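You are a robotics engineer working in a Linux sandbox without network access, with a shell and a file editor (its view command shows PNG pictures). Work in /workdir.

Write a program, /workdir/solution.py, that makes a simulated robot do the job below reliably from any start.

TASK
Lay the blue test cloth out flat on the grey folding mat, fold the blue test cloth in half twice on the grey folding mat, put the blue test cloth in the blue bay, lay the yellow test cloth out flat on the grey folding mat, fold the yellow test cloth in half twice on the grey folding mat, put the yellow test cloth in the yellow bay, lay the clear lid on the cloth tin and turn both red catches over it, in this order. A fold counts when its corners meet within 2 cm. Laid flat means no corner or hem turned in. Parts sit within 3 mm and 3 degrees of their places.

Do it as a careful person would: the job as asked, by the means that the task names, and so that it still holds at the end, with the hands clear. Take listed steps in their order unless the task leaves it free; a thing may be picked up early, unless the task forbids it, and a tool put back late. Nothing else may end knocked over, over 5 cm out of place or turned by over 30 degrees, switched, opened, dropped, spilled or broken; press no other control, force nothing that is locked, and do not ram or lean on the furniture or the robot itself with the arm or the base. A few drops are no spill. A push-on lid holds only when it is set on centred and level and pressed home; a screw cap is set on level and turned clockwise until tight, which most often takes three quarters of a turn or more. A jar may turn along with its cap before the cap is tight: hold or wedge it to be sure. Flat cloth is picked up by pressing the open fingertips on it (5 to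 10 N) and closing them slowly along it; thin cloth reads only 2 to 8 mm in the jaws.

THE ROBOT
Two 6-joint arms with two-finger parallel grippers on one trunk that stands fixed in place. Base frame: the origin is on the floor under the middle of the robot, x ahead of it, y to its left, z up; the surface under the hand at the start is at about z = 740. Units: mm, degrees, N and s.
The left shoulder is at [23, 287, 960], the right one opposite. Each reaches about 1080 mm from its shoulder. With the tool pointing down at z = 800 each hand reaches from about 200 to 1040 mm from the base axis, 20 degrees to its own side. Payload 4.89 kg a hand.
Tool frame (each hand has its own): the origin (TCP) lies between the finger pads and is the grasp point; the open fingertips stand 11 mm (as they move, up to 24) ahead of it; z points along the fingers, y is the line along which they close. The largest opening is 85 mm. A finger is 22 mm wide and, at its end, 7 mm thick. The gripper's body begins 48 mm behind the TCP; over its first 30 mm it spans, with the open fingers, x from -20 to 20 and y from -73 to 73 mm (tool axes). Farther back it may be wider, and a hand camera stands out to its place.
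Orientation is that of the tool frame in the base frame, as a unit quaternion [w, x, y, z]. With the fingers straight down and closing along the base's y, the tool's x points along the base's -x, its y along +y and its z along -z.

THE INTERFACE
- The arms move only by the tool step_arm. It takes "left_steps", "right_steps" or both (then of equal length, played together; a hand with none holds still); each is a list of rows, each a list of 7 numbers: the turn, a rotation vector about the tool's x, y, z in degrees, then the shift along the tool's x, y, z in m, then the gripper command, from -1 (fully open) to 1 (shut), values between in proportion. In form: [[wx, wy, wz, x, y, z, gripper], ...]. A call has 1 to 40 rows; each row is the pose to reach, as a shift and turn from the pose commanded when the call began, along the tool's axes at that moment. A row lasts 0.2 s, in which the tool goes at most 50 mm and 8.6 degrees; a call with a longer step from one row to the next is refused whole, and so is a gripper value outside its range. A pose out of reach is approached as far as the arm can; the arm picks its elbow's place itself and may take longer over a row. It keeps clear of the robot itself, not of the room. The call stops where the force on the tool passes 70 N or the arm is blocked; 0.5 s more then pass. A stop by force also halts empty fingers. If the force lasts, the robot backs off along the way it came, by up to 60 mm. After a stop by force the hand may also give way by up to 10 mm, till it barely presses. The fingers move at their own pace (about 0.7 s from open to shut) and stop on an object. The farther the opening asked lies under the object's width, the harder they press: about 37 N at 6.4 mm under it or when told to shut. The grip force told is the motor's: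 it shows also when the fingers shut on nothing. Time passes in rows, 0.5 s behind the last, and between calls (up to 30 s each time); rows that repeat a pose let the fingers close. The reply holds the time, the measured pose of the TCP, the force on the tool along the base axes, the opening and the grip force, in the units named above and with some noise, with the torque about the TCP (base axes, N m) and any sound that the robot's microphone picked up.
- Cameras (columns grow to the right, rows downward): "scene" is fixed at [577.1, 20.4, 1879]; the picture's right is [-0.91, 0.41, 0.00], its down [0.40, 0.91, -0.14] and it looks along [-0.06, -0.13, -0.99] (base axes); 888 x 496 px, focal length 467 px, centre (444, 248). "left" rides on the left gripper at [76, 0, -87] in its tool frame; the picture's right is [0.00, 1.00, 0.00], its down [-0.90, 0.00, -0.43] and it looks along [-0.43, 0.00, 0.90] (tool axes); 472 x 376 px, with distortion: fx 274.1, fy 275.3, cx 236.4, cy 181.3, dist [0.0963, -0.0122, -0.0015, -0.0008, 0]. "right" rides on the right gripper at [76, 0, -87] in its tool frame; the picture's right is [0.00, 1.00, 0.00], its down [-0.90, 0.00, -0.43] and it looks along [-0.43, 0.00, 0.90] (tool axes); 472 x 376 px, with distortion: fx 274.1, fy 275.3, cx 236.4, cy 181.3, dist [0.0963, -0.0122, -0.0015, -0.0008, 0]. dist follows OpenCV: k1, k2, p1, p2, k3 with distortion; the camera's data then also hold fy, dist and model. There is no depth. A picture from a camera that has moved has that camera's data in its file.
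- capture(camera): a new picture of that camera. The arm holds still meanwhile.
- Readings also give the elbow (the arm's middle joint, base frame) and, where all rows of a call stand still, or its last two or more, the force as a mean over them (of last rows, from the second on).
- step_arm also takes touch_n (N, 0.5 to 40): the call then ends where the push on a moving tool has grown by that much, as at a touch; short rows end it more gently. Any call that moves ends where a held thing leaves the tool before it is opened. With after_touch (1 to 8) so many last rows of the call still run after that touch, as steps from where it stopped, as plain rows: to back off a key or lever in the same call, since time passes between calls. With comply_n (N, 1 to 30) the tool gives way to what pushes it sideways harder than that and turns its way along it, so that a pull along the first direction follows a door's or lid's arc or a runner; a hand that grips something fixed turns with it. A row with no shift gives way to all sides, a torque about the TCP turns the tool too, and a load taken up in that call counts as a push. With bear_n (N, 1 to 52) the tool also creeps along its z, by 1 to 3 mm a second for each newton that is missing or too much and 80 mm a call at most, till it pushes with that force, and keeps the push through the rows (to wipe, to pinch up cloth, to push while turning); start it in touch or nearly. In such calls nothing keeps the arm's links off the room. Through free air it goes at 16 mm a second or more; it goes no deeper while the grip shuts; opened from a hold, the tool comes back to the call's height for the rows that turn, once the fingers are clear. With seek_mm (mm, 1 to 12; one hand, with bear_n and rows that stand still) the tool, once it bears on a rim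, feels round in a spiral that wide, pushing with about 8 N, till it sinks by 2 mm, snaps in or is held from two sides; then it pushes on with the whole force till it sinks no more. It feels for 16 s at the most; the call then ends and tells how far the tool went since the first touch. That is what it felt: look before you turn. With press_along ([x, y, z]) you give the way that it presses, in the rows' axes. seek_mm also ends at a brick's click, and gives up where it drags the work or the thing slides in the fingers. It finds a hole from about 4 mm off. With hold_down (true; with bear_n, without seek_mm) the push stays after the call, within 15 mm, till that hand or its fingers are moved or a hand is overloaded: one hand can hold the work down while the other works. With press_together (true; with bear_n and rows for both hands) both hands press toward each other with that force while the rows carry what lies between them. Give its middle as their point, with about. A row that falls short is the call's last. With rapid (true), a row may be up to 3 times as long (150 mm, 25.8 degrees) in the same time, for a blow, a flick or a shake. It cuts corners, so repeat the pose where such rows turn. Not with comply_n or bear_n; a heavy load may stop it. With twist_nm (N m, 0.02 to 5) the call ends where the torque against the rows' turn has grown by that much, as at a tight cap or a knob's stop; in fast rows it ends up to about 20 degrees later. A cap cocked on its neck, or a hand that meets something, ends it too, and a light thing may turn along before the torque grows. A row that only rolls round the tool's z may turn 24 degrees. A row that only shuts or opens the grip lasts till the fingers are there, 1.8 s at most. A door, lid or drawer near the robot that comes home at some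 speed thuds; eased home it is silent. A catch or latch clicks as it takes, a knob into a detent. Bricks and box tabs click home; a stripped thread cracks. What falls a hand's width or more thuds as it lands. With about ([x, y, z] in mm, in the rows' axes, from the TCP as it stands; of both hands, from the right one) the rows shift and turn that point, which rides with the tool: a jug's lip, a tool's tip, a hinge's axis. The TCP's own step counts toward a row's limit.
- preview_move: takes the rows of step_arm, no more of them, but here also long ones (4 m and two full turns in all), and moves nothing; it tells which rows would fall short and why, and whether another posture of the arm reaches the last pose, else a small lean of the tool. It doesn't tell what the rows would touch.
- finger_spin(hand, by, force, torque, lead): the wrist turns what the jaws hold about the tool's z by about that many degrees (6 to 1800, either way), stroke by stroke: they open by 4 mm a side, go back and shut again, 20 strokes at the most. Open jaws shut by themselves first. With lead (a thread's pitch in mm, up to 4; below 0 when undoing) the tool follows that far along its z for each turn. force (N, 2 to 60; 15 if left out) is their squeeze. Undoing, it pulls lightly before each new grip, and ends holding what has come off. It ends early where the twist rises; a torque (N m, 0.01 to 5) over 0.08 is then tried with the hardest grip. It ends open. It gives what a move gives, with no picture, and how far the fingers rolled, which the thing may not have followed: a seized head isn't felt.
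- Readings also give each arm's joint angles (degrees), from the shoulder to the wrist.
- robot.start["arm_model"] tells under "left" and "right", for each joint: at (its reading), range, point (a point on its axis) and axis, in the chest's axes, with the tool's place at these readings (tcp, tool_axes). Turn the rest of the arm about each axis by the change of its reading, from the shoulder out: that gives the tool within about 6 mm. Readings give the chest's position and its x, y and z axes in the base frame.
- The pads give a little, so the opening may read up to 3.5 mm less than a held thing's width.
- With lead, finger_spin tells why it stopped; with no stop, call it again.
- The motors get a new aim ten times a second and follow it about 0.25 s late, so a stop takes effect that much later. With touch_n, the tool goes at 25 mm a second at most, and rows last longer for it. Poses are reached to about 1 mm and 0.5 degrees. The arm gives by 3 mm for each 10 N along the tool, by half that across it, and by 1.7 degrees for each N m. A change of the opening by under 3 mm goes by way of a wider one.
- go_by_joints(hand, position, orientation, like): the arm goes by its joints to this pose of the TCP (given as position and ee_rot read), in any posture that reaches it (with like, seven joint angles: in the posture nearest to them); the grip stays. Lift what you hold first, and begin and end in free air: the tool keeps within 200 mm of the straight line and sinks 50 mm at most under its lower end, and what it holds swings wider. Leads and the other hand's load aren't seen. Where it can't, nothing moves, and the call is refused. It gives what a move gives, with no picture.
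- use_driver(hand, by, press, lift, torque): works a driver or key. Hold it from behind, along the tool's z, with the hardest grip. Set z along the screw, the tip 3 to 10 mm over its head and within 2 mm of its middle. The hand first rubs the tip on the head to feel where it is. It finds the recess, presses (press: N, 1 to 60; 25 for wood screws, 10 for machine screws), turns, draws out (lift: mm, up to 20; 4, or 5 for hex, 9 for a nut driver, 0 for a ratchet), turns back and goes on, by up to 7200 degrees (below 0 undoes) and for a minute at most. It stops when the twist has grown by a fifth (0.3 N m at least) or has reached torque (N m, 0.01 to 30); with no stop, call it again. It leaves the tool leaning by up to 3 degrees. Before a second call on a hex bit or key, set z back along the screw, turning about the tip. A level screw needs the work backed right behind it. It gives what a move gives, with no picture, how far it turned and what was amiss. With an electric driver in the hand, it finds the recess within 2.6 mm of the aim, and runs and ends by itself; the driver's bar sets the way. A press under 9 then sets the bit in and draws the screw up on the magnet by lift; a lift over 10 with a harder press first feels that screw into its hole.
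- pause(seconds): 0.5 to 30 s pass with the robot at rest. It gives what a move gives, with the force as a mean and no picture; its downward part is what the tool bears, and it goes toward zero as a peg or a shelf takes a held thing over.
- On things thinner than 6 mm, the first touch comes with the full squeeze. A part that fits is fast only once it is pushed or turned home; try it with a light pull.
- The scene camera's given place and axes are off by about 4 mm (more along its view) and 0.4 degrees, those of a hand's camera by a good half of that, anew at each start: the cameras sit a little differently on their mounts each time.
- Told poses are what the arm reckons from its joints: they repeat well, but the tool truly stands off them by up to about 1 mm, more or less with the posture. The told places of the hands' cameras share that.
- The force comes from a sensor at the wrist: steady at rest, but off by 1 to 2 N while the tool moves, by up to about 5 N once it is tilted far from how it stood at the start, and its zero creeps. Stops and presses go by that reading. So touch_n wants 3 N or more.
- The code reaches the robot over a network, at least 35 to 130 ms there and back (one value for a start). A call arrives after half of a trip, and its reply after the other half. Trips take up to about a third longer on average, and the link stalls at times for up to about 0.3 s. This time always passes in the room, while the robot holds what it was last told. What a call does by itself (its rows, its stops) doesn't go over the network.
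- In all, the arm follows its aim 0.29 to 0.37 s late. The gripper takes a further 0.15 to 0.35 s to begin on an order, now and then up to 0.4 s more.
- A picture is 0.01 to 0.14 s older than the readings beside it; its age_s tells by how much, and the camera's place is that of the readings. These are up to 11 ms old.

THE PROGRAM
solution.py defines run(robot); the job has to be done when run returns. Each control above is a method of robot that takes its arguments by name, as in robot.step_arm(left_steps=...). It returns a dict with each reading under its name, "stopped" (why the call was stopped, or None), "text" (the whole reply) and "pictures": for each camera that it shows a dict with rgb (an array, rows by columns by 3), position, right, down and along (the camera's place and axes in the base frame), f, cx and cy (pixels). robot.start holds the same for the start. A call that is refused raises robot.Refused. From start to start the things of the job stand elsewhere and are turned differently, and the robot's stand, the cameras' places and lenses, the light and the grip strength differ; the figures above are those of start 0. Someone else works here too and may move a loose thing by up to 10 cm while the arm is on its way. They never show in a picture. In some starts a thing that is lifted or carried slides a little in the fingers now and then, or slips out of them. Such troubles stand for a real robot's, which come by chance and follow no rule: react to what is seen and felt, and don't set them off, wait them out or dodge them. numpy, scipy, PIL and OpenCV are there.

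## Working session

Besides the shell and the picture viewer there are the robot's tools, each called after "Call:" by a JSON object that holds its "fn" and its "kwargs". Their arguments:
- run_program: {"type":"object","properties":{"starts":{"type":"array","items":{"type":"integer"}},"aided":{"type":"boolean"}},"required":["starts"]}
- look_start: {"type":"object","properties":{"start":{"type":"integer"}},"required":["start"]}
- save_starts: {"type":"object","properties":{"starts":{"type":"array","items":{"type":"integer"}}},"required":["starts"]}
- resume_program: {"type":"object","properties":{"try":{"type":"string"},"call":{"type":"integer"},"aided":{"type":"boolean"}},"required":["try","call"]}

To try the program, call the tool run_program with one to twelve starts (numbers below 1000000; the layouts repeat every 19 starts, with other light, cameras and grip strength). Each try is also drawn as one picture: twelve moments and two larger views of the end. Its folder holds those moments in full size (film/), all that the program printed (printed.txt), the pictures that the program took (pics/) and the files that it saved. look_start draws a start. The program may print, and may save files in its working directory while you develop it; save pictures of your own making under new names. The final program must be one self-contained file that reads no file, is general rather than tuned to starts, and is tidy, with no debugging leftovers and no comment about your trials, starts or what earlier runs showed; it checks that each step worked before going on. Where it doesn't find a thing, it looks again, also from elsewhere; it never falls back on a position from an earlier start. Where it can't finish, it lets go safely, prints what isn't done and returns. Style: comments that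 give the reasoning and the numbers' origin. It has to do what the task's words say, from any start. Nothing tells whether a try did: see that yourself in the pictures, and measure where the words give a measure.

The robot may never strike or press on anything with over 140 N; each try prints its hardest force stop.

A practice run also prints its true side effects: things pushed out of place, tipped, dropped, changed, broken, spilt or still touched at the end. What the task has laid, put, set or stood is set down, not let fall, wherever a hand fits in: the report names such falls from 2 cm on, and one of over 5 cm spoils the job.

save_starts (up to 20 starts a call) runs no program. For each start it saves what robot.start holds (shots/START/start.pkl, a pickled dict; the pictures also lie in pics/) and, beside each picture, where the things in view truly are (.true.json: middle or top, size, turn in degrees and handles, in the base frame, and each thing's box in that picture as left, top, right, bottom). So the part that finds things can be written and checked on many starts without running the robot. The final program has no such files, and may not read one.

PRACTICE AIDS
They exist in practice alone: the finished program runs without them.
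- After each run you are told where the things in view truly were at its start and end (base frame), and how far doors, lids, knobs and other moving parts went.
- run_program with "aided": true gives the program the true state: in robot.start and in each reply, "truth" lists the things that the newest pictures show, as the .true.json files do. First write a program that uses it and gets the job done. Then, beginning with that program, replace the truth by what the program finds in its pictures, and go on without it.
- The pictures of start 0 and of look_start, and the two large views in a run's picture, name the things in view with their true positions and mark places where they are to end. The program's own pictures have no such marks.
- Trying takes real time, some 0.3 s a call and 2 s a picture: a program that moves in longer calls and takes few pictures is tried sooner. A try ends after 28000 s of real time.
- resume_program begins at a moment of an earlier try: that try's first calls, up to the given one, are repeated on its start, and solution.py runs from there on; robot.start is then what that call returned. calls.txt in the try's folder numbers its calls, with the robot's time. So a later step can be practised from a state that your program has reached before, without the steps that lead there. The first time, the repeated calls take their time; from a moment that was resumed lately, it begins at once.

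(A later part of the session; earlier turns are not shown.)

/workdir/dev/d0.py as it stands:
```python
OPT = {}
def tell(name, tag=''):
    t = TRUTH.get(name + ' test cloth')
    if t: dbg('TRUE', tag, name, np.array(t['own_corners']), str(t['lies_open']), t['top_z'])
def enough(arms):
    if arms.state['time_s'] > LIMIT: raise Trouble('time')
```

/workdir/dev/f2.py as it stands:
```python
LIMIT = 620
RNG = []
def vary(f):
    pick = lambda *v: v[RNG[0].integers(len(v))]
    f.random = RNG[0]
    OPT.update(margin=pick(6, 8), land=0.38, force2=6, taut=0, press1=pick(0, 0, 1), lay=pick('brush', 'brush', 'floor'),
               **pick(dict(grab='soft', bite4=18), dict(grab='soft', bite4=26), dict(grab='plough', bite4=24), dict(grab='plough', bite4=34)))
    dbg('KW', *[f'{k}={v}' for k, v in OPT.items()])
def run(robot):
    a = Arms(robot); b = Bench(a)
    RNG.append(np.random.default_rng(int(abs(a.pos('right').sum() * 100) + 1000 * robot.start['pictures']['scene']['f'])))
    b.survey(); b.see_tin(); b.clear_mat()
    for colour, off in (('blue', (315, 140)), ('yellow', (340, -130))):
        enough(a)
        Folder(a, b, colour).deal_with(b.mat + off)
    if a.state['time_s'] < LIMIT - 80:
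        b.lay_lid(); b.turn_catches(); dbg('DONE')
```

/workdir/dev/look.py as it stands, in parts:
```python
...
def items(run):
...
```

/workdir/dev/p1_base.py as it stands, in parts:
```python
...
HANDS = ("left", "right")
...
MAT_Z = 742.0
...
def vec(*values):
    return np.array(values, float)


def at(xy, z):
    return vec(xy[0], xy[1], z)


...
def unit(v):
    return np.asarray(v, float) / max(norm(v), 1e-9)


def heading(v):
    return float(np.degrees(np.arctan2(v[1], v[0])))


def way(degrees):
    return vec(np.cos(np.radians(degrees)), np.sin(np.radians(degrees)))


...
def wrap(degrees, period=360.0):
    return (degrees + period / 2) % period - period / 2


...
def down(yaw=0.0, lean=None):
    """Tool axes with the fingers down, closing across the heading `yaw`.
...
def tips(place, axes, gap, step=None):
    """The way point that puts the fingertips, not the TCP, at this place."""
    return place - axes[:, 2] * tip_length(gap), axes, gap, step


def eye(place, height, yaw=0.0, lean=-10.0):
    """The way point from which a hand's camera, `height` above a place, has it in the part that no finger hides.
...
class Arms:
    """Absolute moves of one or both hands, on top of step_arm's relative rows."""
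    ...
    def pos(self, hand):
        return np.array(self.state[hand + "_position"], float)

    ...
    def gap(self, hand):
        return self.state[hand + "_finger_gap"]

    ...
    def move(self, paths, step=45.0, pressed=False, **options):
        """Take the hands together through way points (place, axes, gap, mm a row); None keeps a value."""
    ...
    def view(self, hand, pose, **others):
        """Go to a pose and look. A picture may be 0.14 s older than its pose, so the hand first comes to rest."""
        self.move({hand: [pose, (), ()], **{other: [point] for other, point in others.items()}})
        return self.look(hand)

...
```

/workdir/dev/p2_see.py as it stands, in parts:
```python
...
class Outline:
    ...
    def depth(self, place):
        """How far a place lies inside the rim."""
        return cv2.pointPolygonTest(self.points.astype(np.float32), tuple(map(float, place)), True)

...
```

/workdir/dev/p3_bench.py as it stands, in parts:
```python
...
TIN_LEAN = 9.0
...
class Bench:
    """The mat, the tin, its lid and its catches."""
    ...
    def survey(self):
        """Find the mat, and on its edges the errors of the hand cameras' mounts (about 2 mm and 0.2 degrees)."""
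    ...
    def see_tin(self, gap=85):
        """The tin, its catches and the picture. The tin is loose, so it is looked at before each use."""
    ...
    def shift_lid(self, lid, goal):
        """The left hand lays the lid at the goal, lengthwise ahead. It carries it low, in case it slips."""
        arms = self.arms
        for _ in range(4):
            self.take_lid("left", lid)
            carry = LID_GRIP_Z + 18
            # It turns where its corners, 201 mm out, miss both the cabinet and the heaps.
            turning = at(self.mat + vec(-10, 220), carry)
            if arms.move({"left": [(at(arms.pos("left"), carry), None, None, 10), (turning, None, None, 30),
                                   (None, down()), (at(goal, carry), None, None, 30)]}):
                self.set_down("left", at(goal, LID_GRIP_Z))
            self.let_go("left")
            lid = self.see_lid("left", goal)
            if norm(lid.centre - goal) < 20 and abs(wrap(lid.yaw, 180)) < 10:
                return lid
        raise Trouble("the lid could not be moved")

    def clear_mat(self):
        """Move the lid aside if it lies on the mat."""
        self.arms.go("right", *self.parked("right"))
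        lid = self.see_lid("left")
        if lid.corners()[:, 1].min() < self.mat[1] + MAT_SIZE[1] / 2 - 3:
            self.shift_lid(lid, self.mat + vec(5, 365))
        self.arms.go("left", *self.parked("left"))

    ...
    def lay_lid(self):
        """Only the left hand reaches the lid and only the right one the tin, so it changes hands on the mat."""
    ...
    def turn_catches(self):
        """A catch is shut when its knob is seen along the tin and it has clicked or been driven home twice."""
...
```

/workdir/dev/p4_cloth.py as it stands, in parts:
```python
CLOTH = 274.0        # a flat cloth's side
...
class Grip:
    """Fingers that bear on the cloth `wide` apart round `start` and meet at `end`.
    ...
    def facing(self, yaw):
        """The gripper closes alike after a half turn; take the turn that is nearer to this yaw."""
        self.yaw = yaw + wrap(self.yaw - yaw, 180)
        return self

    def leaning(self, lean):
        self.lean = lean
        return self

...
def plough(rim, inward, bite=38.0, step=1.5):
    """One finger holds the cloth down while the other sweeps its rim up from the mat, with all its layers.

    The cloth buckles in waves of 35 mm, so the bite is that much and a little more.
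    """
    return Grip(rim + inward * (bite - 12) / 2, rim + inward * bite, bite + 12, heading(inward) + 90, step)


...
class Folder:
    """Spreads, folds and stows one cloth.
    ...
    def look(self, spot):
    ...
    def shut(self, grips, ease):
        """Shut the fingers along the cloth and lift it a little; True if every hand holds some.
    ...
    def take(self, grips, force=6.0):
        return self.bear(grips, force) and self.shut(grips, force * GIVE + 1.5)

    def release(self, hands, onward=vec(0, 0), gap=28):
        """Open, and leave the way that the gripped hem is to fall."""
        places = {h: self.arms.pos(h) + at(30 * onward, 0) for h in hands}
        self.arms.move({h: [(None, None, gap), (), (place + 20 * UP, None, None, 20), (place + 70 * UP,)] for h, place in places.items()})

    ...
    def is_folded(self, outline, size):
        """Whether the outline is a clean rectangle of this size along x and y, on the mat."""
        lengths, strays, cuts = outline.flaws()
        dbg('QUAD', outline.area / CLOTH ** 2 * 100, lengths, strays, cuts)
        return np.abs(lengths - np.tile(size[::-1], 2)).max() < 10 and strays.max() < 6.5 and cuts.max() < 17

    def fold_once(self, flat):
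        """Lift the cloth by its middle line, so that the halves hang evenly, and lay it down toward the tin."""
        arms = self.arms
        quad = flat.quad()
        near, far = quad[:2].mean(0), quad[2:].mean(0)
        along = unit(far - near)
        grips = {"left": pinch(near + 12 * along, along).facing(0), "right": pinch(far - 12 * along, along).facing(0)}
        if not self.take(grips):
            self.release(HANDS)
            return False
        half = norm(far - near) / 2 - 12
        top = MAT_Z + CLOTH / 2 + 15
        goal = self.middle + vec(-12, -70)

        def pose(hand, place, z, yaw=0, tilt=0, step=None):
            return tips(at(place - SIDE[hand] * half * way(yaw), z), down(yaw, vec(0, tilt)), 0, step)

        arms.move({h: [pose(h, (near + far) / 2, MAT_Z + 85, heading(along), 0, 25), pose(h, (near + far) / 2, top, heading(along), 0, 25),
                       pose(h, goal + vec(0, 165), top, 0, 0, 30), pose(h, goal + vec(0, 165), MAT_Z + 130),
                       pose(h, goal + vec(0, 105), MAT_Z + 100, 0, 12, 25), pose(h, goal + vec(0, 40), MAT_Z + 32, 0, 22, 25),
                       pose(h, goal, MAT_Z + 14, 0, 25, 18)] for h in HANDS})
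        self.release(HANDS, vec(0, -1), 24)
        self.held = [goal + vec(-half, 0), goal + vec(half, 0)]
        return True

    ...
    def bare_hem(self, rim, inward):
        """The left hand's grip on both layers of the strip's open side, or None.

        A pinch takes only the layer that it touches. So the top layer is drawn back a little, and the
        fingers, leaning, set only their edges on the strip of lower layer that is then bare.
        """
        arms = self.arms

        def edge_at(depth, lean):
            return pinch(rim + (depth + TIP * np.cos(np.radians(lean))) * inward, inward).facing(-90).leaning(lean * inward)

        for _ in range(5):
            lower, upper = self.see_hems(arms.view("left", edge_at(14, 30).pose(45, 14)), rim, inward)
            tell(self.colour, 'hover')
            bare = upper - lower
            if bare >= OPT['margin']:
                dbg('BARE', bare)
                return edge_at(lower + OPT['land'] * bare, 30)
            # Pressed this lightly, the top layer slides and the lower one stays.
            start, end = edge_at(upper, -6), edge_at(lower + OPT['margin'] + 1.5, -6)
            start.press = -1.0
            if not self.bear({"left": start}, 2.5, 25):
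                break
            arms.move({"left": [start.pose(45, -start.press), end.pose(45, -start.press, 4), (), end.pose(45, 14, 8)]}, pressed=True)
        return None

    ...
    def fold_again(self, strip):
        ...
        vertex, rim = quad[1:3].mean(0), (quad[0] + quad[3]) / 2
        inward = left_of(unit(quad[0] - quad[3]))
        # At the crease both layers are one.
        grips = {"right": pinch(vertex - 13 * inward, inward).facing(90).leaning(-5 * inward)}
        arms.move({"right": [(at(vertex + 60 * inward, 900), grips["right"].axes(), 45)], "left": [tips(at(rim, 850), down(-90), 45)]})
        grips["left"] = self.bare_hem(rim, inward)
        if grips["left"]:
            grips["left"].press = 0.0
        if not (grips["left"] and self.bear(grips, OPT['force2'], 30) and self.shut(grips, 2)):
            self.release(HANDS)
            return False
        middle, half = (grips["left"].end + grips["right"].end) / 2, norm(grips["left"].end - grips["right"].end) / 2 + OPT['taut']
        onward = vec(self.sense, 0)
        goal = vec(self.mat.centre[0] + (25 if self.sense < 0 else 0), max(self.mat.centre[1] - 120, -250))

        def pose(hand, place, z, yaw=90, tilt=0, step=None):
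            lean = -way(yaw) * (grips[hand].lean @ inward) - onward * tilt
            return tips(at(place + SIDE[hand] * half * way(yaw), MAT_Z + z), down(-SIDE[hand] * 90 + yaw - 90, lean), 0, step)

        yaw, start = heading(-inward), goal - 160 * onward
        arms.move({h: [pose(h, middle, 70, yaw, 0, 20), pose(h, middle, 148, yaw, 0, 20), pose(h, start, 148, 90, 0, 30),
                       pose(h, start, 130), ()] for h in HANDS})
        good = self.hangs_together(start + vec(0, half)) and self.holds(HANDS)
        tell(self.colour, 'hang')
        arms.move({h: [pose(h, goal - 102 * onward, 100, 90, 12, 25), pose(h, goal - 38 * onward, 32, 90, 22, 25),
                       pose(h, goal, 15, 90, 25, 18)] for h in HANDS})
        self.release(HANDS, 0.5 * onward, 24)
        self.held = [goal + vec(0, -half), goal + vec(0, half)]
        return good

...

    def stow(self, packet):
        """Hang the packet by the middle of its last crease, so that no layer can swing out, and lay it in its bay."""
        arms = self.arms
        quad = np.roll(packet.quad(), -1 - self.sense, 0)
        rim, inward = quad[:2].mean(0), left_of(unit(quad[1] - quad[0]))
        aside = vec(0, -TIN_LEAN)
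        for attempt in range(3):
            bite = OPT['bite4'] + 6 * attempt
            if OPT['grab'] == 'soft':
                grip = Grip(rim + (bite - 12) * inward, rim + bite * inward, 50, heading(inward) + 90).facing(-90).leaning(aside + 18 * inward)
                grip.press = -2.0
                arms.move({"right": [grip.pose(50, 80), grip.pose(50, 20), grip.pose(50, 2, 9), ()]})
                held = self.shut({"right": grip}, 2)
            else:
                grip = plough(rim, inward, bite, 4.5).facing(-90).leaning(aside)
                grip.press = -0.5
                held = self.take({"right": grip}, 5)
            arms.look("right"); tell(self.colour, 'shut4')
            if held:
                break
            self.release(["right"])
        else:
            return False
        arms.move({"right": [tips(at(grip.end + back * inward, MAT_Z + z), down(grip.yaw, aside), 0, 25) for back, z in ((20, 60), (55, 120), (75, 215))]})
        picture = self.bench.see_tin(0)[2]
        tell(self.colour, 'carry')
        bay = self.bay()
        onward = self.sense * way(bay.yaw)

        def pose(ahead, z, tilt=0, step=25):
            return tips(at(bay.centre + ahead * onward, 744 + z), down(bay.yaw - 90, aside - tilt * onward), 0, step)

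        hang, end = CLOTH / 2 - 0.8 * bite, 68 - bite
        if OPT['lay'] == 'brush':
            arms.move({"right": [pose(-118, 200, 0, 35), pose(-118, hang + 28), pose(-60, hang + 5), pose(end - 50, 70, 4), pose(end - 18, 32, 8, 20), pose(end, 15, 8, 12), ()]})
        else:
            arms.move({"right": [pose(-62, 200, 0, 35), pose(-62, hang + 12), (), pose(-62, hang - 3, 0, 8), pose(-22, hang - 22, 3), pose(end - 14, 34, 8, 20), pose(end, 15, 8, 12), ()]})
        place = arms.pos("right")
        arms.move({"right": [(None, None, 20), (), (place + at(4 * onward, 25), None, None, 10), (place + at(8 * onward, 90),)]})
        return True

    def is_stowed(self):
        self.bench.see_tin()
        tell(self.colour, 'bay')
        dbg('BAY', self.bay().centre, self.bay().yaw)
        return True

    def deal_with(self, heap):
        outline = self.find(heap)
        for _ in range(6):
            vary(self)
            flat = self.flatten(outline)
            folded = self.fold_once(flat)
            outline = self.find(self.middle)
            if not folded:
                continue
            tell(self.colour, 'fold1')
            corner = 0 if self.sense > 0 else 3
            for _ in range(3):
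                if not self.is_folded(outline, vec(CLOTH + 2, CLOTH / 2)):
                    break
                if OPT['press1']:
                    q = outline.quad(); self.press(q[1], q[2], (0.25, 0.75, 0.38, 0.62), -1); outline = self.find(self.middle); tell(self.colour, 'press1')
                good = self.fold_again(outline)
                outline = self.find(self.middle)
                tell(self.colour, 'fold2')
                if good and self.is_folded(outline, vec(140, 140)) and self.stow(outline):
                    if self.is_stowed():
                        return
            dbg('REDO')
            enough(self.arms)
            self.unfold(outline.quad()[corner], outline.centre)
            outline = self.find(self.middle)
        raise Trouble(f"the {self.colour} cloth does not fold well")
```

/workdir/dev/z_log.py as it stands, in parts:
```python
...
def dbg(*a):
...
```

```bash
cd /workdir/dev; cp p4_cloth.py p4_054.py; for s in 95 99; do grep -n -A7 "^BARE" /workdir/runs/054*start$s/log.txt | grep -E "BARE|GRIP|FELT" | tr '\n' ' '; echo; done
python3 - <<'E'
s=open('p4_cloth.py').read()
# fold 1: longer slide
s=s.replace("""pose(h, goal + vec(0, 165), top, 0, 0, 30), pose(h, goal + vec(0, 165), MAT_Z + 130),
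                       pose(h, goal + vec(0, 105), MAT_Z + 100, 0, 12, 25),""","""pose(h, goal + vec(0, 225), top, 0, 0, 30), pose(h, goal + vec(0, 165), MAT_Z + 122, 0, 4, 25),
                       pose(h, goal + vec(0, 110), MAT_Z + 85, 0, 12, 25),""")
s=s.replace("""        for _ in range(5):
            lower, upper = self.see_hems""","""        for _ in range(4):
            lower, upper = self.see_hems""")
s=s.replace("edge_at(lower + OPT['margin'] + 1.5, -6)","edge_at(max(lower + OPT['margin'] + 4, upper + 5), -6)")
s=s.replace("goal = vec(self.mat.centre[0] + (25 if self.sense < 0 else 0), max(self.mat.centre[1] - 120, -250))","goal = vec(self.mat.centre[0] + 65 * self.sense, max(self.mat.centre[1] - 120, -250))")
s=s.replace("yaw, start = heading(-inward), goal - 160 * onward","yaw, start = heading(-inward), goal - 235 * onward")
s=s.replace("""pose(h, start, 148, 90, 0, 30),
                       pose(h, start, 130), ()] for h in HANDS})""","""pose(h, start, 148, 90, 0, 30),
                       (), ()] for h in HANDS})""")
s=s.replace("""        arms.move({h: [pose(h, goal - 102 * onward, 100, 90, 12, 25), pose(h, goal - 38 * onward, 32, 90, 22, 25),""","""        arms.move({h: [pose(h, goal - 165 * onward, 120, 90, 4, 20), pose(h, goal - 110 * onward, 84, 90, 12, 25), pose(h, goal - 38 * onward, 32, 90, 22, 25),""")
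a=s.index('    def stow(self'); b=s.index('    def is_stowed')
s=s[:a]+'''    def stow(self, packet):
        """Hang the packet by its four corners, so that they stay together, and lay it in its bay."""
        arms = self.arms
        quad = packet.quad()
        stack = quad[0 if self.sense > 0 else 3]
        arms.view("right", eye(at(stack + vec(25 * self.sense, -10), MAT_Z), 100, -90, 45)); tell(self.colour, 'packet')
        inward = unit(quad.mean(0) - stack)
        rim = stack - packet.depth(stack) * inward
        for attempt in range(3):
            bite = OPT['bite4'] + 6 * attempt
            if OPT['grab'] == 'soft':
                grip = Grip(rim + (bite - 14) * inward, rim + bite * inward, 2 * bite + 6, heading(inward) + 90).facing(-90).leaning(8 * inward)
                grip.press = -2.0
                arms.move({"right": [grip.pose(grip.wide, 80), grip.pose(grip.wide, 20), grip.pose(grip.wide, 2, 9), ()]})
                held = self.shut({"right": grip}, 1)
            else:
                grip = plough(rim, inward, bite, 5).facing(-90)
                grip.press = -0.5
                held = self.take({"right": grip}, OPT['force4'])
            arms.look("right"); tell(self.colour, 'shut4')
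            if held:
                break
            self.release(["right"])
        else:
            return False
        aside = vec(0, -TIN_LEAN)
        arms.move({"right": [tips(at(grip.end + back * inward, MAT_Z + z), down(grip.yaw, aside), 0, 25) for back, z in ((20, 70), (60, 150), (90, 240))]})
        arms.view("right", (*eye(at(self.mat.centre + (45, -360), 790), 300, -90, TIN_LEAN)[:2], 0))
        self.bench.see_tin(0)
        tell(self.colour, 'carry'); dbg('GAP', arms.gap("right"))
        bay = self.bay()
        onward = way(bay.yaw + 90 + 45 * self.sense)
        if OPT['lay'] == 'spin':
            onward = way(bay.yaw - 90 - 45 * self.sense)
        yaw = grip.yaw + wrap(heading(onward) - heading(-inward))

        def pose(ahead, z, tilt=0, step=25):
            place = bay.centre + ahead * onward
            lean = vec(0, -np.clip(np.degrees(np.arcsin((self.bench.tin.centre[1] + 30 - place[1]) / 242)), 0, 40))
            return tips(at(place, 744 + z), down(yaw, lean - tilt * onward), 0, step)

        hang, end = 194 - 0.8 * bite, 97 - 0.8 * bite
        arms.move({"right": [pose(-125, hang + 70, 0, 35), pose(-125, hang + 30), pose(-70, hang - 10), pose(end - 75, 75, 4), pose(end - 20, 32, 10, 20), pose(end, 17, 10, 12), ()]})
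        place = arms.pos("right")
        arms.move({"right": [(None, None, 24), (), (place + at(10 * onward, 25), None, None, 10), (place + at(14 * onward, 90),)]})
        return True

'''+s[b:]
s=s.replace("""        self.bench.see_tin()
        tell(self.colour, 'bay')
""","""        self.arms.view("right", eye(at(self.bay().centre, 744), 230, -90, TIN_LEAN))
        tell(self.colour, 'bay')
""")
s=s.replace("""                if OPT['press1']:
""","""                q = outline.quad(); self.arms.view("right", eye(at((q[0] + q[3]) / 2 - vec(0, 20), MAT_Z), 170, -90, 30)); tell(self.colour, 'strip')
                if OPT['press1']:
""")
s=s.replace("if good and self.is_folded(outline, vec(140, 140)) and self.stow(outline):","if good and (self.is_folded(outline, vec(140, 140)) or outline.area < 0.31 * CLOTH ** 2) and self.stow(outline):")
open('p4_cloth.py','w').write(s)
open('f2.py','w').write('''LIMIT = 520
RNG = []
def vary(f):
    pick = lambda *v: v[RNG[0].integers(len(v))]
    f.random = RNG[0]
    OPT.update(margin=pick(4.5, 5.5), land=0.4, force2=6, taut=pick(0, -3), press1=pick(0, 0, 1), lay=pick('same', 'same', 'spin'), force4=pick(4, 7),
               **pick(dict(grab='soft', bite4=34), dict(grab='plough', bite4=34), dict(grab='plough', bite4=44)))
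    dbg('KW', *[f'{k}={v}' for k, v in OPT.items()])
def run(robot):
    a = Arms(robot); b = Bench(a)
    RNG.append(np.random.default_rng(int(abs(a.pos('right').sum() * 100) + 1000 * robot.start['pictures']['scene']['f'])))
    b.survey(); b.see_tin(); b.clear_mat()
    for colour, off in (('blue', (315, 140)), ('yellow', (340, -130))):
        enough(a)
        Folder(a, b, colour).deal_with(b.mat + off)
    if a.state['time_s'] < LIMIT:
        b.lay_lid(); b.turn_catches(); dbg('DONE')
''')
E
grep -n "mat.centre + (45" p4_cloth.py; sed -i '/arms.view("right", (\*eye(at(self.mat.centre + (45, -360)/d' p4_cloth.py
python3 - <<'E'
# check the yaw range and wall clearance of the stow poses
import numpy as np
exec(open('/workdir/dev/p1_base.py').read())
for sense in (-1,1):
  for lay in ('same','spin'):
    inward=unit(vec(sense,-1)); gy=-90+wrap(wrap(heading(inward)+90,180)+90,180)
    onward=way(90+45*sense) if lay=='same' else way(-90-45*sense)
    print(sense,lay,'outward',heading(-inward),'onward',heading(onward),'gripyaw',gy,'yaw',gy+wrap(heading(onward)-heading(-inward)))
E
```

```text
128:BARE 7.5 131-FELT 6.2 5.4 134-GRIP 8.8 1.6 234:BARE 7.5 237-FELT 5.8 5.6 240-GRIP 1.6 0.0 606:BARE 8.0 609-FELT 5.1 7.0 612-GRIP 1.6 2.1 
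128:BARE 10.5 131-FELT 4.6 5.0 134-GRIP 1.6 2.8 243:BARE 11.5 246-FELT 4.9 6.2 249-GRIP 0.9 2.5 397:BARE 8.0 400-FELT 4.5 5.8 403-GRIP 1.9 2.5 497:BARE 11.0 500-FELT 6.3 5.3 503-GRIP 8.4 2.5 
495:        arms.view("right", (*eye(at(self.mat.centre + (45, -360), 790), 300, -90, TIN_LEAN)[:2], 0))
-1 same outward 45.0 onward 45.0 gripyaw -45.0 yaw -45.0
-1 spin outward 45.0 onward -45.0 gripyaw -45.0 yaw -135.0
1 same outward 135.0 onward 135.0 gripyaw -135.0 yaw -135.0
1 spin outward 135.0 onward -135.0 gripyaw -135.0 yaw -45.0
```

```bash
cd /workdir/dev; python3 - <<'E'
s=open('p4_cloth.py').read()
s=s.replace("and self.shut(grips, 2)):\n            self.release(HANDS)","and self.shut(grips, 2) and max(map(arms.gap, HANDS)) < 5.5):\n            self.release(HANDS)")
open('p4_cloth.py','w').write(s)
E
./mk.sh p1_base.py p2_see.py p3_bench.py p4_cloth.py d0.py f2.py; python3 -m pyflakes ../solution.py 2>/dev/null | head
```

```text
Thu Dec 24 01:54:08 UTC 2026
```

Call:
{"fn": "run_program", "kwargs": {"starts": [107,108,109,110,112,113,114,115,116,117,118,119], "aided": true}}

```text
start 107: the program ran to its end; ended at 478 s after 198 calls; force stops 0; side effects: none; picture: runs/055_start107/film.png
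truly, at the start (base frame, mm): blue test cloth middle [847.0, -9.0, 757.0], its own corners [[756.0, -13.0, 741.0], [760.0, -91.0, 741.0], [868.0, -118.0, 743.0], [964.0, 82.0, 743.0]], 40% lying open; grey folding mat top [495.0, -182.0, 742.0], turned -90.0 degrees; blue bay top [450.0, -542.0, 744.0], turned -90.0 degrees; yellow test cloth middle [796.0, -295.0, 756.0], its own corners [[789.0, -234.0, 740.0], [718.0, -294.0, 756.0], [820.0, -417.0, 741.0], [882.0, -293.0, 741.0]], 28% lying open; yellow bay top [630.0, -542.0, 744.0], turned -90.0 degrees; clear tin lid middle [527.0, 79.0, 759.0], turned 161.0 degrees; front turn catch middle [348.0, -538.0, 800.0], turned to -0.0 degrees (shut 0.0, open 90.0); cloth tin middle [540.0, -542.0, 765.0], turned -90.0 degrees; back turn catch middle [732.0, -538.0, 800.0], turned to 0.0 degrees (shut 0.0, open 90.0)
truly, at the end (base frame, mm): blue test cloth middle [480.0, -114.0, 744.0], its own corners [[613.0, -247.0, 759.0], [615.0, 20.0, 743.0], [345.0, 17.0, 754.0], [358.0, -244.0, 743.0]], 95% lying open; grey folding mat top [495.0, -182.0, 742.0], turned -90.0 degrees; blue bay top [450.0, -542.0, 744.0], turned -90.0 degrees; yellow test cloth middle [796.0, -295.0, 756.0], its own corners [[789.0, -234.0, 740.0], [718.0, -294.0, 756.0], [820.0, -417.0, 741.0], [882.0, -293.0, 741.0]], 28% lying open; yellow bay top [630.0, -542.0, 744.0], turned -90.0 degrees; clear tin lid middle [500.0, 182.0, 757.0], turned 90.0 degrees
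truly, parts that move: front turn catch turns from 0 (shut) to 90 (open) degrees: -0 at the start, -0 to -0 on the way, -0 at the end; back turn catch turns from 0 (shut) to 90 (open) degrees: 0 at the start, 0 to 0 on the way, 0 at the end
EXC _with
    flat = self.flatten(outline)
  File "solution.py", line 1098, in flatten
    raise Trouble(f"the {self.colour} cloth does not lie flat")
<run_path>.Trouble: the blue cloth does not lie flat

start 108: the program ran to its end; ended at 661 s after 289 calls; force stops 0; side effects: none; picture: runs/055_start108/film.png
truly, at the start (base frame, mm): blue test cloth middle [887.0, 69.0, 755.0], its own corners [[797.0, 79.0, 741.0], [808.0, -7.0, 741.0], [912.0, -24.0, 741.0], [1024.0, 121.0, 742.0]], 36% lying open; grey folding mat top [545.0, -82.0, 742.0], turned -90.0 degrees; blue bay top [500.0, -442.0, 744.0], turned -90.0 degrees; yellow test cloth middle [919.0, -206.0, 761.0], its own corners [[910.0, -151.0, 754.0], [866.0, -249.0, 741.0], [972.0, -317.0, 741.0], [994.0, -158.0, 741.0]], 25% lying open; yellow bay top [680.0, -442.0, 744.0], turned -90.0 degrees; clear tin lid middle [562.0, 241.0, 758.0], turned 90.0 degrees; front turn catch middle [398.0, -438.0, 800.0], turned to -0.0 degrees (shut 0.0, open 90.0); cloth tin middle [590.0, -442.0, 765.0], turned -90.0 degrees; back turn catch middle [782.0, -438.0, 800.0], turned to 0.0 degrees (shut 0.0, open 90.0)
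truly, at the end (base frame, mm): blue test cloth middle [510.0, -359.0, 769.0], its own corners [[569.0, -491.0, 761.0], [533.0, -301.0, 771.0], [573.0, -241.0, 743.0], [501.0, -353.0, 791.0]], 29% lying open; grey folding mat top [545.0, -82.0, 742.0], turned -90.0 degrees; blue bay top [500.0, -442.0, 744.0], turned -90.0 degrees; yellow test cloth middle [695.0, -456.0, 761.0], its own corners [[632.0, -361.0, 753.0], [633.0, -379.0, 747.0], [694.0, -475.0, 749.0], [670.0, -484.0, 745.0]], 25% lying open; yellow bay top [680.0, -442.0, 744.0], turned -90.0 degrees; clear tin lid middle [562.0, 241.0, 758.0], turned 90.0 degrees; back turn catch middle [782.0, -438.0, 800.0], turned to 0.0 degrees (shut 0.0, open 90.0); cloth tin middle [590.0, -442.0, 765.0], turned -90.0 degrees; front turn catch middle [398.0, -438.0, 800.0], turned to 0.0 degrees (shut 0.0, open 90.0)
truly, parts that move: front turn catch turns from 0 (shut) to 90 (open) degrees: -0 at the start, -0 to -0 on the way, 0 at the end; back turn catch turns from 0 (shut) to 90 (open) degrees: 0 at the start, 0 to 0 on the way, 0 at the end

start 109: the program ran to its end; ended at 552 s after 234 calls; force stops 0; side effects: none; picture: runs/055_start109/film.png
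truly, at the start (base frame, mm): blue test cloth middle [809.0, 57.0, 754.0], its own corners [[713.0, 61.0, 741.0], [683.0, 14.0, 741.0], [858.0, -65.0, 764.0], [896.0, 132.0, 745.0]], 40% lying open; grey folding mat top [495.0, -82.0, 742.0], turned -90.0 degrees; blue bay top [450.0, -442.0, 744.0], turned -90.0 degrees; yellow test cloth middle [839.0, -201.0, 754.0], its own corners [[796.0, -133.0, 753.0], [770.0, -227.0, 748.0], [889.0, -316.0, 742.0], [905.0, -158.0, 741.0]], 32% lying open; yellow bay top [630.0, -442.0, 744.0], turned -90.0 degrees; clear tin lid middle [683.0, 293.0, 757.0], turned 90.0 degrees; front turn catch middle [348.0, -438.0, 800.0], turned to -0.0 degrees (shut 0.0, open 90.0); cloth tin middle [540.0, -442.0, 765.0], turned -90.0 degrees; back turn catch middle [732.0, -438.0, 800.0], turned to 0.0 degrees (shut 0.0, open 90.0)
truly, at the end (base frame, mm): blue test cloth middle [510.0, -105.0, 744.0], its own corners [[390.0, 30.0, 766.0], [401.0, -200.0, 770.0], [639.0, -251.0, 743.0], [650.0, 22.0, 754.0]], 96% lying open; grey folding mat top [495.0, -82.0, 742.0], turned -90.0 degrees; blue bay top [450.0, -442.0, 744.0], turned -90.0 degrees; yellow test cloth middle [838.0, -201.0, 754.0], its own corners [[792.0, -139.0, 749.0], [769.0, -227.0, 749.0], [889.0, -316.0, 742.0], [905.0, -158.0, 741.0]], 32% lying open; yellow bay top [630.0, -442.0, 744.0], turned -90.0 degrees; clear tin lid middle [683.0, 293.0, 757.0], turned 90.0 degrees
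truly, parts that move: front turn catch turns from 0 (shut) to 90 (open) degrees: -0 at the start, -0 to -0 on the way, -0 at the end; back turn catch turns from 0 (shut) to 90 (open) degrees: 0 at the start, 0 to 0 on the way, 0 at the end
EXC ~~^^^^^^^^^^^
  File "solution.py", line 1316, in enough
    if arms.state['time_s'] > LIMIT: raise Trouble('time')
                                     ^^^^^^^^^^^^^^^^^^^^^
<run_path>.Trouble: time

start 110: the program ran to its end; ended at 525 s after 229 calls; force stops 0; side effects: none; picture: runs/055_start110/film.png
truly, at the start (base frame, mm): blue test cloth middle [859.0, 57.0, 754.0], its own corners [[763.0, 61.0, 741.0], [733.0, 14.0, 741.0], [908.0, -65.0, 764.0], [946.0, 132.0, 745.0]], 40% lying open; grey folding mat top [545.0, -82.0, 742.0], turned -90.0 degrees; blue bay top [500.0, -442.0, 744.0], turned -90.0 degrees; yellow test cloth middle [898.0, -245.0, 754.0], its own corners [[877.0, -188.0, 740.0], [816.0, -260.0, 754.0], [954.0, -347.0, 741.0], [977.0, -232.0, 741.0]], 28% lying open; yellow bay top [680.0, -442.0, 744.0], turned -90.0 degrees; clear tin lid middle [650.0, 274.0, 757.0], turned -84.0 degrees; front turn catch middle [398.0, -438.0, 800.0], turned to -0.0 degrees (shut 0.0, open 90.0); cloth tin middle [590.0, -442.0, 765.0], turned -90.0 degrees; back turn catch middle [782.0, -438.0, 800.0], turned to 0.0 degrees (shut 0.0, open 90.0)
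truly, at the end (base frame, mm): blue test cloth middle [500.0, -399.0, 758.0], its own corners [[563.0, -328.0, 741.0], [524.0, -303.0, 743.0], [570.0, -514.0, 759.0], [563.0, -510.0, 745.0]], 41% lying open; grey folding mat top [545.0, -82.0, 742.0], turned -90.0 degrees; blue bay top [500.0, -442.0, 744.0], turned -90.0 degrees; yellow test cloth middle [584.0, -60.0, 745.0], its own corners [[611.0, 47.0, 746.0], [651.0, -218.0, 753.0], [437.0, -167.0, 744.0], [483.0, 87.0, 743.0]], 77% lying open; yellow bay top [680.0, -442.0, 744.0], turned -90.0 degrees; clear tin lid middle [650.0, 274.0, 757.0], turned -84.0 degrees
truly, parts that move: front turn catch turns from 0 (shut) to 90 (open) degrees: -0 at the start, -0 to -0 on the way, 0 at the end; back turn catch turns from 0 (shut) to 90 (open) degrees: 0 at the start, 0 to 0 on the way, 0 at the end
EXC ~~^^^^^^^^^^^
  File "solution.py", line 1316, in enough
    if arms.state['time_s'] > LIMIT: raise Trouble('time')
                                     ^^^^^^^^^^^^^^^^^^^^^
<run_path>.Trouble: time

start 112: the program ran to its end; ended at 627 s after 259 calls; force stops 0; side effects: none; picture: runs/055_start112/film.png
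truly, at the start (base frame, mm): blue test cloth middle [872.0, 40.0, 755.0], its own corners [[788.0, 50.0, 741.0], [806.0, -23.0, 741.0], [888.0, -62.0, 741.0], [997.0, 105.0, 745.0]], 37% lying open; grey folding mat top [545.0, -82.0, 742.0], turned -90.0 degrees; blue bay top [500.0, -442.0, 744.0], turned -90.0 degrees; yellow test cloth middle [903.0, -193.0, 758.0], its own corners [[889.0, -152.0, 741.0], [843.0, -231.0, 741.0], [958.0, -303.0, 741.0], [982.0, -144.0, 741.0]], 27% lying open; yellow bay top [680.0, -442.0, 744.0], turned -90.0 degrees; clear tin lid middle [507.0, 201.0, 759.0], turned 179.0 degrees; cloth tin middle [590.0, -442.0, 765.0], turned -90.0 degrees; front turn catch middle [398.0, -438.0, 800.0], turned to -0.0 degrees (shut 0.0, open 90.0); back turn catch middle [782.0, -438.0, 800.0], turned to 0.0 degrees (shut 0.0, open 90.0)
truly, at the end (base frame, mm): blue test cloth middle [510.0, -444.0, 759.0], its own corners [[569.0, -366.0, 757.0], [571.0, -368.0, 757.0], [454.0, -449.0, 747.0], [560.0, -376.0, 744.0]], 25% lying open; grey folding mat top [545.0, -82.0, 742.0], turned -90.0 degrees; blue bay top [500.0, -442.0, 744.0], turned -90.0 degrees; yellow test cloth middle [535.0, -233.0, 755.0], its own corners [[490.0, -145.0, 743.0], [447.0, -283.0, 743.0], [441.0, -235.0, 743.0], [491.0, -144.0, 754.0]], 32% lying open; yellow bay top [680.0, -442.0, 744.0], turned -90.0 degrees; clear tin lid middle [550.0, 281.0, 757.0], turned 90.0 degrees
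truly, parts that move: front turn catch turns from 0 (shut) to 90 (open) degrees: -0 at the start, -0 to -0 on the way, 0 at the end; back turn catch turns from 0 (shut) to 90 (open) degrees: 0 at the start, 0 to 0 on the way, 0 at the end
EXC ~~^^^^^^^^^^^
  File "solution.py", line 1316, in enough
    if arms.state['time_s'] > LIMIT: raise Trouble('time')
                                     ^^^^^^^^^^^^^^^^^^^^^
<run_path>.Trouble: time

start 113: the program ran to its end; ended at 537 s after 228 calls; force stops 0; side effects: none; picture: runs/055_start113/film.png
truly, at the start (base frame, mm): blue test cloth middle [913.0, 60.0, 757.0], its own corners [[839.0, 50.0, 741.0], [846.0, -21.0, 741.0], [952.0, -51.0, 741.0], [1021.0, 142.0, 749.0]], 34% lying open; grey folding mat top [545.0, -82.0, 742.0], turned -90.0 degrees; blue bay top [500.0, -442.0, 744.0], turned -90.0 degrees; yellow test cloth middle [882.0, -204.0, 759.0], its own corners [[863.0, -153.0, 741.0], [835.0, -242.0, 747.0], [938.0, -316.0, 741.0], [945.0, -177.0, 741.0]], 27% lying open; yellow bay top [680.0, -442.0, 744.0], turned -90.0 degrees; clear tin lid middle [670.0, 304.0, 757.0], turned -94.0 degrees; front turn catch middle [398.0, -438.0, 800.0], turned to -0.0 degrees (shut 0.0, open 90.0); cloth tin middle [590.0, -442.0, 765.0], turned -90.0 degrees; back turn catch middle [782.0, -438.0, 800.0], turned to 0.0 degrees (shut 0.0, open 90.0)
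truly, at the end (base frame, mm): blue test cloth middle [493.0, -75.0, 746.0], its own corners [[654.0, -163.0, 743.0], [415.0, -220.0, 757.0], [345.0, 17.0, 740.0], [570.0, 74.0, 754.0]], 85% lying open; grey folding mat top [545.0, -82.0, 742.0], turned -90.0 degrees; blue bay top [500.0, -442.0, 744.0], turned -90.0 degrees; yellow test cloth middle [882.0, -204.0, 759.0], its own corners [[863.0, -153.0, 741.0], [835.0, -242.0, 747.0], [938.0, -316.0, 741.0], [945.0, -177.0, 741.0]], 27% lying open; yellow bay top [680.0, -442.0, 744.0], turned -90.0 degrees; clear tin lid middle [670.0, 304.0, 757.0], turned -94.0 degrees
truly, parts that move: front turn catch turns from 0 (shut) to 90 (open) degrees: -0 at the start, -0 to -0 on the way, -0 at the end; back turn catch turns from 0 (shut) to 90 (open) degrees: 0 at the start, 0 to 0 on the way, 0 at the end
EXC ~~^^^^^^^^^^^
  File "solution.py", line 1316, in enough
    if arms.state['time_s'] > LIMIT: raise Trouble('time')
                                     ^^^^^^^^^^^^^^^^^^^^^
<run_path>.Trouble: time

start 114: the program ran to its end; ended at 550 s after 223 calls; force stops 0; side effects: none; picture: runs/055_start114/film.png
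truly, at the start (base frame, mm): blue test cloth middle [859.0, 57.0, 754.0], its own corners [[763.0, 61.0, 741.0], [733.0, 14.0, 741.0], [908.0, -65.0, 764.0], [946.0, 132.0, 745.0]], 40% lying open; grey folding mat top [545.0, -82.0, 742.0], turned -90.0 degrees; blue bay top [500.0, -442.0, 744.0], turned -90.0 degrees; yellow test cloth middle [867.0, -191.0, 761.0], its own corners [[837.0, -119.0, 756.0], [829.0, -224.0, 741.0], [920.0, -296.0, 741.0], [948.0, -167.0, 741.0]], 27% lying open; yellow bay top [680.0, -442.0, 744.0], turned -90.0 degrees; clear tin lid middle [659.0, 292.0, 757.0], turned 89.0 degrees; cloth tin middle [590.0, -442.0, 765.0], turned -90.0 degrees; front turn catch middle [398.0, -438.0, 800.0], turned to -0.0 degrees (shut 0.0, open 90.0); back turn catch middle [782.0, -438.0, 800.0], turned to 0.0 degrees (shut 0.0, open 90.0)
truly, at the end (base frame, mm): blue test cloth middle [530.0, -103.0, 746.0], its own corners [[411.0, -47.0, 757.0], [405.0, -49.0, 755.0], [667.0, -42.0, 743.0], [650.0, -52.0, 749.0]], 47% lying open; grey folding mat top [545.0, -82.0, 742.0], turned -90.0 degrees; blue bay top [500.0, -442.0, 744.0], turned -90.0 degrees; yellow test cloth middle [868.0, -188.0, 758.0], its own corners [[825.0, -114.0, 741.0], [828.0, -223.0, 741.0], [920.0, -296.0, 741.0], [961.0, -168.0, 741.0]], 29% lying open; yellow bay top [680.0, -442.0, 744.0], turned -90.0 degrees; clear tin lid middle [659.0, 292.0, 757.0], turned 89.0 degrees
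truly, parts that move: front turn catch turns from 0 (shut) to 90 (open) degrees: -0 at the start, -0 to -0 on the way, -0 at the end; back turn catch turns from 0 (shut) to 90 (open) degrees: 0 at the start, 0 to 0 on the way, 0 at the end
EXC ~~^^^^^^^^^^^
  File "solution.py", line 1316, in enough
    if arms.state['time_s'] > LIMIT: raise Trouble('time')
                                     ^^^^^^^^^^^^^^^^^^^^^
<run_path>.Trouble: time

start 115: the program ran to its end; ended at 539 s after 253 calls; force stops 0; side effects: none; picture: runs/055_start115/film.png
truly, at the start (base frame, mm): blue test cloth middle [909.0, 57.0, 754.0], its own corners [[813.0, 61.0, 741.0], [783.0, 14.0, 741.0], [958.0, -65.0, 764.0], [996.0, 132.0, 745.0]], 40% lying open; grey folding mat top [595.0, -82.0, 742.0], turned -90.0 degrees; blue bay top [550.0, -442.0, 744.0], turned -90.0 degrees; yellow test cloth middle [966.0, -205.0, 757.0], its own corners [[936.0, -159.0, 740.0], [907.0, -245.0, 762.0], [1050.0, -291.0, 741.0], [1027.0, -160.0, 741.0]], 27% lying open; yellow bay top [730.0, -442.0, 744.0], turned -90.0 degrees; clear tin lid middle [609.0, 211.0, 759.0], turned -13.0 degrees; cloth tin middle [640.0, -442.0, 765.0], turned -90.0 degrees; back turn catch middle [832.0, -438.0, 800.0], turned to 0.0 degrees (shut 0.0, open 90.0); front turn catch middle [448.0, -438.0, 800.0], turned to -0.0 degrees (shut 0.0, open 90.0)
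truly, at the end (base frame, mm): blue test cloth middle [557.0, -436.0, 751.0], its own corners [[595.0, -378.0, 748.0], [609.0, -381.0, 744.0], [615.0, -368.0, 753.0], [612.0, -375.0, 769.0]], 27% lying open; grey folding mat top [595.0, -82.0, 742.0], turned -90.0 degrees; blue bay top [550.0, -442.0, 744.0], turned -90.0 degrees; yellow test cloth middle [747.0, -466.0, 764.0], its own corners [[740.0, -486.0, 748.0], [726.0, -491.0, 750.0], [670.0, -378.0, 745.0], [666.0, -382.0, 745.0]], 23% lying open; yellow bay top [730.0, -442.0, 744.0], turned -90.0 degrees; clear tin lid middle [600.0, 283.0, 757.0], turned -90.0 degrees; back turn catch middle [832.0, -438.0, 800.0], turned to 0.0 degrees (shut 0.0, open 90.0); cloth tin middle [640.0, -442.0, 765.0], turned -90.0 degrees; front turn catch middle [448.0, -438.0, 800.0], turned to 0.0 degrees (shut 0.0, open 90.0)
truly, parts that move: back turn catch turns from 0 (shut) to 90 (open) degrees: 0 at the start, 0 to 0 on the way, 0 at the end; front turn catch turns from 0 (shut) to 90 (open) degrees: -0 at the start, -0 to -0 on the way, 0 at the end

start 116: the program ran to its end; ended at 690 s after 317 calls; force stops 1, the hardest at 70 N; side effects: none; picture: runs/055_start116/film.png
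truly, at the start (base frame, mm): blue test cloth middle [853.0, -5.0, 757.0], its own corners [[763.0, 23.0, 741.0], [775.0, -55.0, 741.0], [885.0, -102.0, 741.0], [982.0, 28.0, 745.0]], 34% lying open; grey folding mat top [495.0, -132.0, 742.0], turned -90.0 degrees; blue bay top [450.0, -492.0, 744.0], turned -90.0 degrees; yellow test cloth middle [783.0, -250.0, 758.0], its own corners [[772.0, -199.0, 740.0], [716.0, -281.0, 741.0], [828.0, -365.0, 741.0], [863.0, -224.0, 741.0]], 28% lying open; yellow bay top [630.0, -492.0, 744.0], turned -90.0 degrees; clear tin lid middle [539.0, 128.0, 759.0], turned 172.0 degrees; front turn catch middle [348.0, -488.0, 800.0], turned to -0.0 degrees (shut 0.0, open 90.0); cloth tin middle [540.0, -492.0, 765.0], turned -90.0 degrees; back turn catch middle [732.0, -488.0, 800.0], turned to 0.0 degrees (shut 0.0, open 90.0)
truly, at the end (base frame, mm): blue test cloth middle [444.0, -505.0, 763.0], its own corners [[510.0, -424.0, 760.0], [398.0, -518.0, 748.0], [503.0, -437.0, 755.0], [505.0, -433.0, 745.0]], 24% lying open; grey folding mat top [495.0, -132.0, 742.0], turned -90.0 degrees; blue bay top [450.0, -492.0, 744.0], turned -90.0 degrees; yellow test cloth middle [484.0, -96.0, 744.0], its own corners [[613.0, -32.0, 743.0], [353.0, -32.0, 744.0], [345.0, -29.0, 743.0], [591.0, -55.0, 749.0]], 53% lying open; yellow bay top [630.0, -492.0, 744.0], turned -90.0 degrees; clear tin lid middle [501.0, 232.0, 757.0], turned 90.0 degrees
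truly, parts that move: front turn catch turns from 0 (shut) to 90 (open) degrees: -0 at the start, -0 to -0 on the way, 0 at the end; back turn catch turns from 0 (shut) to 90 (open) degrees: 0 at the start, 0 to 0 on the way, 0 at the end
EXC ~~^^^^^^^^^^^
  File "solution.py", line 1316, in enough
    if arms.state['time_s'] > LIMIT: raise Trouble('time')
                                     ^^^^^^^^^^^^^^^^^^^^^
<run_path>.Trouble: time

start 117: the program ran to its end; ended at 536 s after 229 calls; force stops 0; side effects: none; picture: runs/055_start117/film.png
truly, at the start (base frame, mm): blue test cloth middle [908.0, 16.0, 755.0], its own corners [[817.0, 43.0, 741.0], [861.0, -47.0, 741.0], [941.0, -73.0, 741.0], [1033.0, 86.0, 747.0]], 34% lying open; grey folding mat top [595.0, -132.0, 742.0], turned -90.0 degrees; blue bay top [550.0, -492.0, 744.0], turned -90.0 degrees; yellow test cloth middle [892.0, -235.0, 755.0], its own corners [[882.0, -181.0, 740.0], [814.0, -237.0, 752.0], [911.0, -353.0, 741.0], [977.0, -240.0, 741.0]], 28% lying open; yellow bay top [730.0, -492.0, 744.0], turned -90.0 degrees; clear tin lid middle [714.0, 235.0, 757.0], turned -88.0 degrees; front turn catch middle [448.0, -488.0, 800.0], turned to -0.0 degrees (shut 0.0, open 90.0); cloth tin middle [640.0, -492.0, 765.0], turned -90.0 degrees; back turn catch middle [832.0, -488.0, 800.0], turned to 0.0 degrees (shut 0.0, open 90.0)
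truly, at the end (base frame, mm): blue test cloth middle [567.0, -481.0, 754.0], its own corners [[610.0, -442.0, 764.0], [620.0, -443.0, 789.0], [607.0, -404.0, 764.0], [603.0, -421.0, 745.0]], 26% lying open; grey folding mat top [595.0, -132.0, 742.0], turned -90.0 degrees; blue bay top [550.0, -492.0, 744.0], turned -90.0 degrees; yellow test cloth middle [582.0, -101.0, 746.0], its own corners [[712.0, -41.0, 746.0], [691.0, -52.0, 758.0], [469.0, -38.0, 749.0], [456.0, -39.0, 743.0]], 47% lying open; yellow bay top [730.0, -492.0, 744.0], turned -90.0 degrees; clear tin lid middle [714.0, 235.0, 757.0], turned -88.0 degrees
truly, parts that move: front turn catch turns from 0 (shut) to 90 (open) degrees: -0 at the start, -0 to -0 on the way, 0 at the end; back turn catch turns from 0 (shut) to 90 (open) degrees: 0 at the start, 0 to 0 on the way, 0 at the end
EXC ~~^^^^^^^^^^^
  File "solution.py", line 1316, in enough
    if arms.state['time_s'] > LIMIT: raise Trouble('time')
                                     ^^^^^^^^^^^^^^^^^^^^^
<run_path>.Trouble: time

start 118: the program ran to its end; ended at 656 s after 274 calls; force stops 0; side effects: none; picture: runs/055_start118/film.png
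truly, at the start (base frame, mm): blue test cloth middle [859.0, 57.0, 754.0], its own corners [[763.0, 61.0, 741.0], [733.0, 14.0, 741.0], [908.0, -65.0, 764.0], [946.0, 132.0, 745.0]], 40% lying open; grey folding mat top [545.0, -82.0, 742.0], turned -90.0 degrees; blue bay top [500.0, -442.0, 744.0], turned -90.0 degrees; yellow test cloth middle [808.0, -184.0, 759.0], its own corners [[796.0, -154.0, 741.0], [749.0, -231.0, 741.0], [862.0, -292.0, 741.0], [882.0, -133.0, 741.0]], 27% lying open; yellow bay top [680.0, -442.0, 744.0], turned -90.0 degrees; clear tin lid middle [628.0, 296.0, 757.0], turned 103.0 degrees; back turn catch middle [782.0, -438.0, 800.0], turned to 0.0 degrees (shut 0.0, open 90.0); cloth tin middle [590.0, -442.0, 765.0], turned -90.0 degrees; front turn catch middle [398.0, -438.0, 800.0], turned to -0.0 degrees (shut 0.0, open 90.0)
truly, at the end (base frame, mm): blue test cloth middle [494.0, -442.0, 759.0], its own corners [[514.0, -402.0, 745.0], [556.0, -501.0, 748.0], [558.0, -501.0, 777.0], [557.0, -497.0, 780.0]], 23% lying open; grey folding mat top [545.0, -82.0, 742.0], turned -90.0 degrees; blue bay top [500.0, -442.0, 744.0], turned -90.0 degrees; yellow test cloth middle [678.0, -438.0, 755.0], its own corners [[614.0, -372.0, 745.0], [734.0, -395.0, 746.0], [606.0, -372.0, 763.0], [621.0, -378.0, 748.0]], 29% lying open; yellow bay top [680.0, -442.0, 744.0], turned -90.0 degrees; clear tin lid middle [628.0, 296.0, 757.0], turned 103.0 degrees; back turn catch middle [782.0, -438.0, 800.0], turned to 0.0 degrees (shut 0.0, open 90.0); cloth tin middle [590.0, -442.0, 765.0], turned -90.0 degrees; front turn catch middle [398.0, -438.0, 800.0], turned to 0.0 degrees (shut 0.0, open 90.0)
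truly, parts that move: back turn catch turns from 0 (shut) to 90 (open) degrees: 0 at the start, 0 to 0 on the way, 0 at the end; front turn catch turns from 0 (shut) to 90 (open) degrees: -0 at the start, -0 to -0 on the way, 0 at the end

start 119: the program ran to its end; ended at 577 s after 255 calls; force stops 0; side effects: none; picture: runs/055_start119/film.png
truly, at the start (base frame, mm): blue test cloth middle [875.0, 34.0, 754.0], its own corners [[784.0, 32.0, 741.0], [775.0, -30.0, 741.0], [936.0, -93.0, 746.0], [994.0, 109.0, 748.0]], 40% lying open; grey folding mat top [545.0, -82.0, 742.0], turned -90.0 degrees; blue bay top [500.0, -442.0, 744.0], turned -90.0 degrees; yellow test cloth middle [836.0, -211.0, 755.0], its own corners [[810.0, -181.0, 741.0], [755.0, -236.0, 756.0], [874.0, -329.0, 741.0], [922.0, -182.0, 741.0]], 32% lying open; yellow bay top [680.0, -442.0, 744.0], turned -90.0 degrees; clear tin lid middle [616.0, 320.0, 757.0], turned -86.0 degrees; cloth tin middle [590.0, -442.0, 765.0], turned -90.0 degrees; front turn catch middle [398.0, -438.0, 800.0], turned to -0.0 degrees (shut 0.0, open 90.0); back turn catch middle [782.0, -438.0, 800.0], turned to 0.0 degrees (shut 0.0, open 90.0)
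truly, at the end (base frame, mm): blue test cloth middle [490.0, -449.0, 758.0], its own corners [[560.0, -389.0, 775.0], [553.0, -389.0, 767.0], [558.0, -385.0, 760.0], [458.0, -462.0, 745.0]], 25% lying open; grey folding mat top [545.0, -82.0, 742.0], turned -90.0 degrees; blue bay top [500.0, -442.0, 744.0], turned -90.0 degrees; yellow test cloth middle [836.0, -211.0, 755.0], its own corners [[811.0, -181.0, 741.0], [754.0, -234.0, 752.0], [874.0, -329.0, 741.0], [922.0, -182.0, 741.0]], 32% lying open; yellow bay top [680.0, -442.0, 744.0], turned -90.0 degrees; clear tin lid middle [616.0, 320.0, 757.0], turned -86.0 degrees; front turn catch middle [398.0, -438.0, 800.0], turned to 0.0 degrees (shut 0.0, open 90.0); cloth tin middle [590.0, -442.0, 765.0], turned -90.0 degrees; back turn catch middle [782.0, -438.0, 800.0], turned to 0.0 degrees (shut 0.0, open 90.0)
truly, parts that move: front turn catch turns from 0 (shut) to 90 (open) degrees: -0 at the start, -0 to -0 on the way, 0 at the end; back turn catch turns from 0 (shut) to 90 (open) degrees: 0 at the start, 0 to 0 on the way, 0 at the end
EXC     ~~~~~~^^^
  File "solution.py", line 1316, in enough
    if arms.state['time_s'] > LIMIT: raise Trouble('time')
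                                     ^^^^^^^^^^^^^^^^^^^^^
<run_path>.Trouble: time
```

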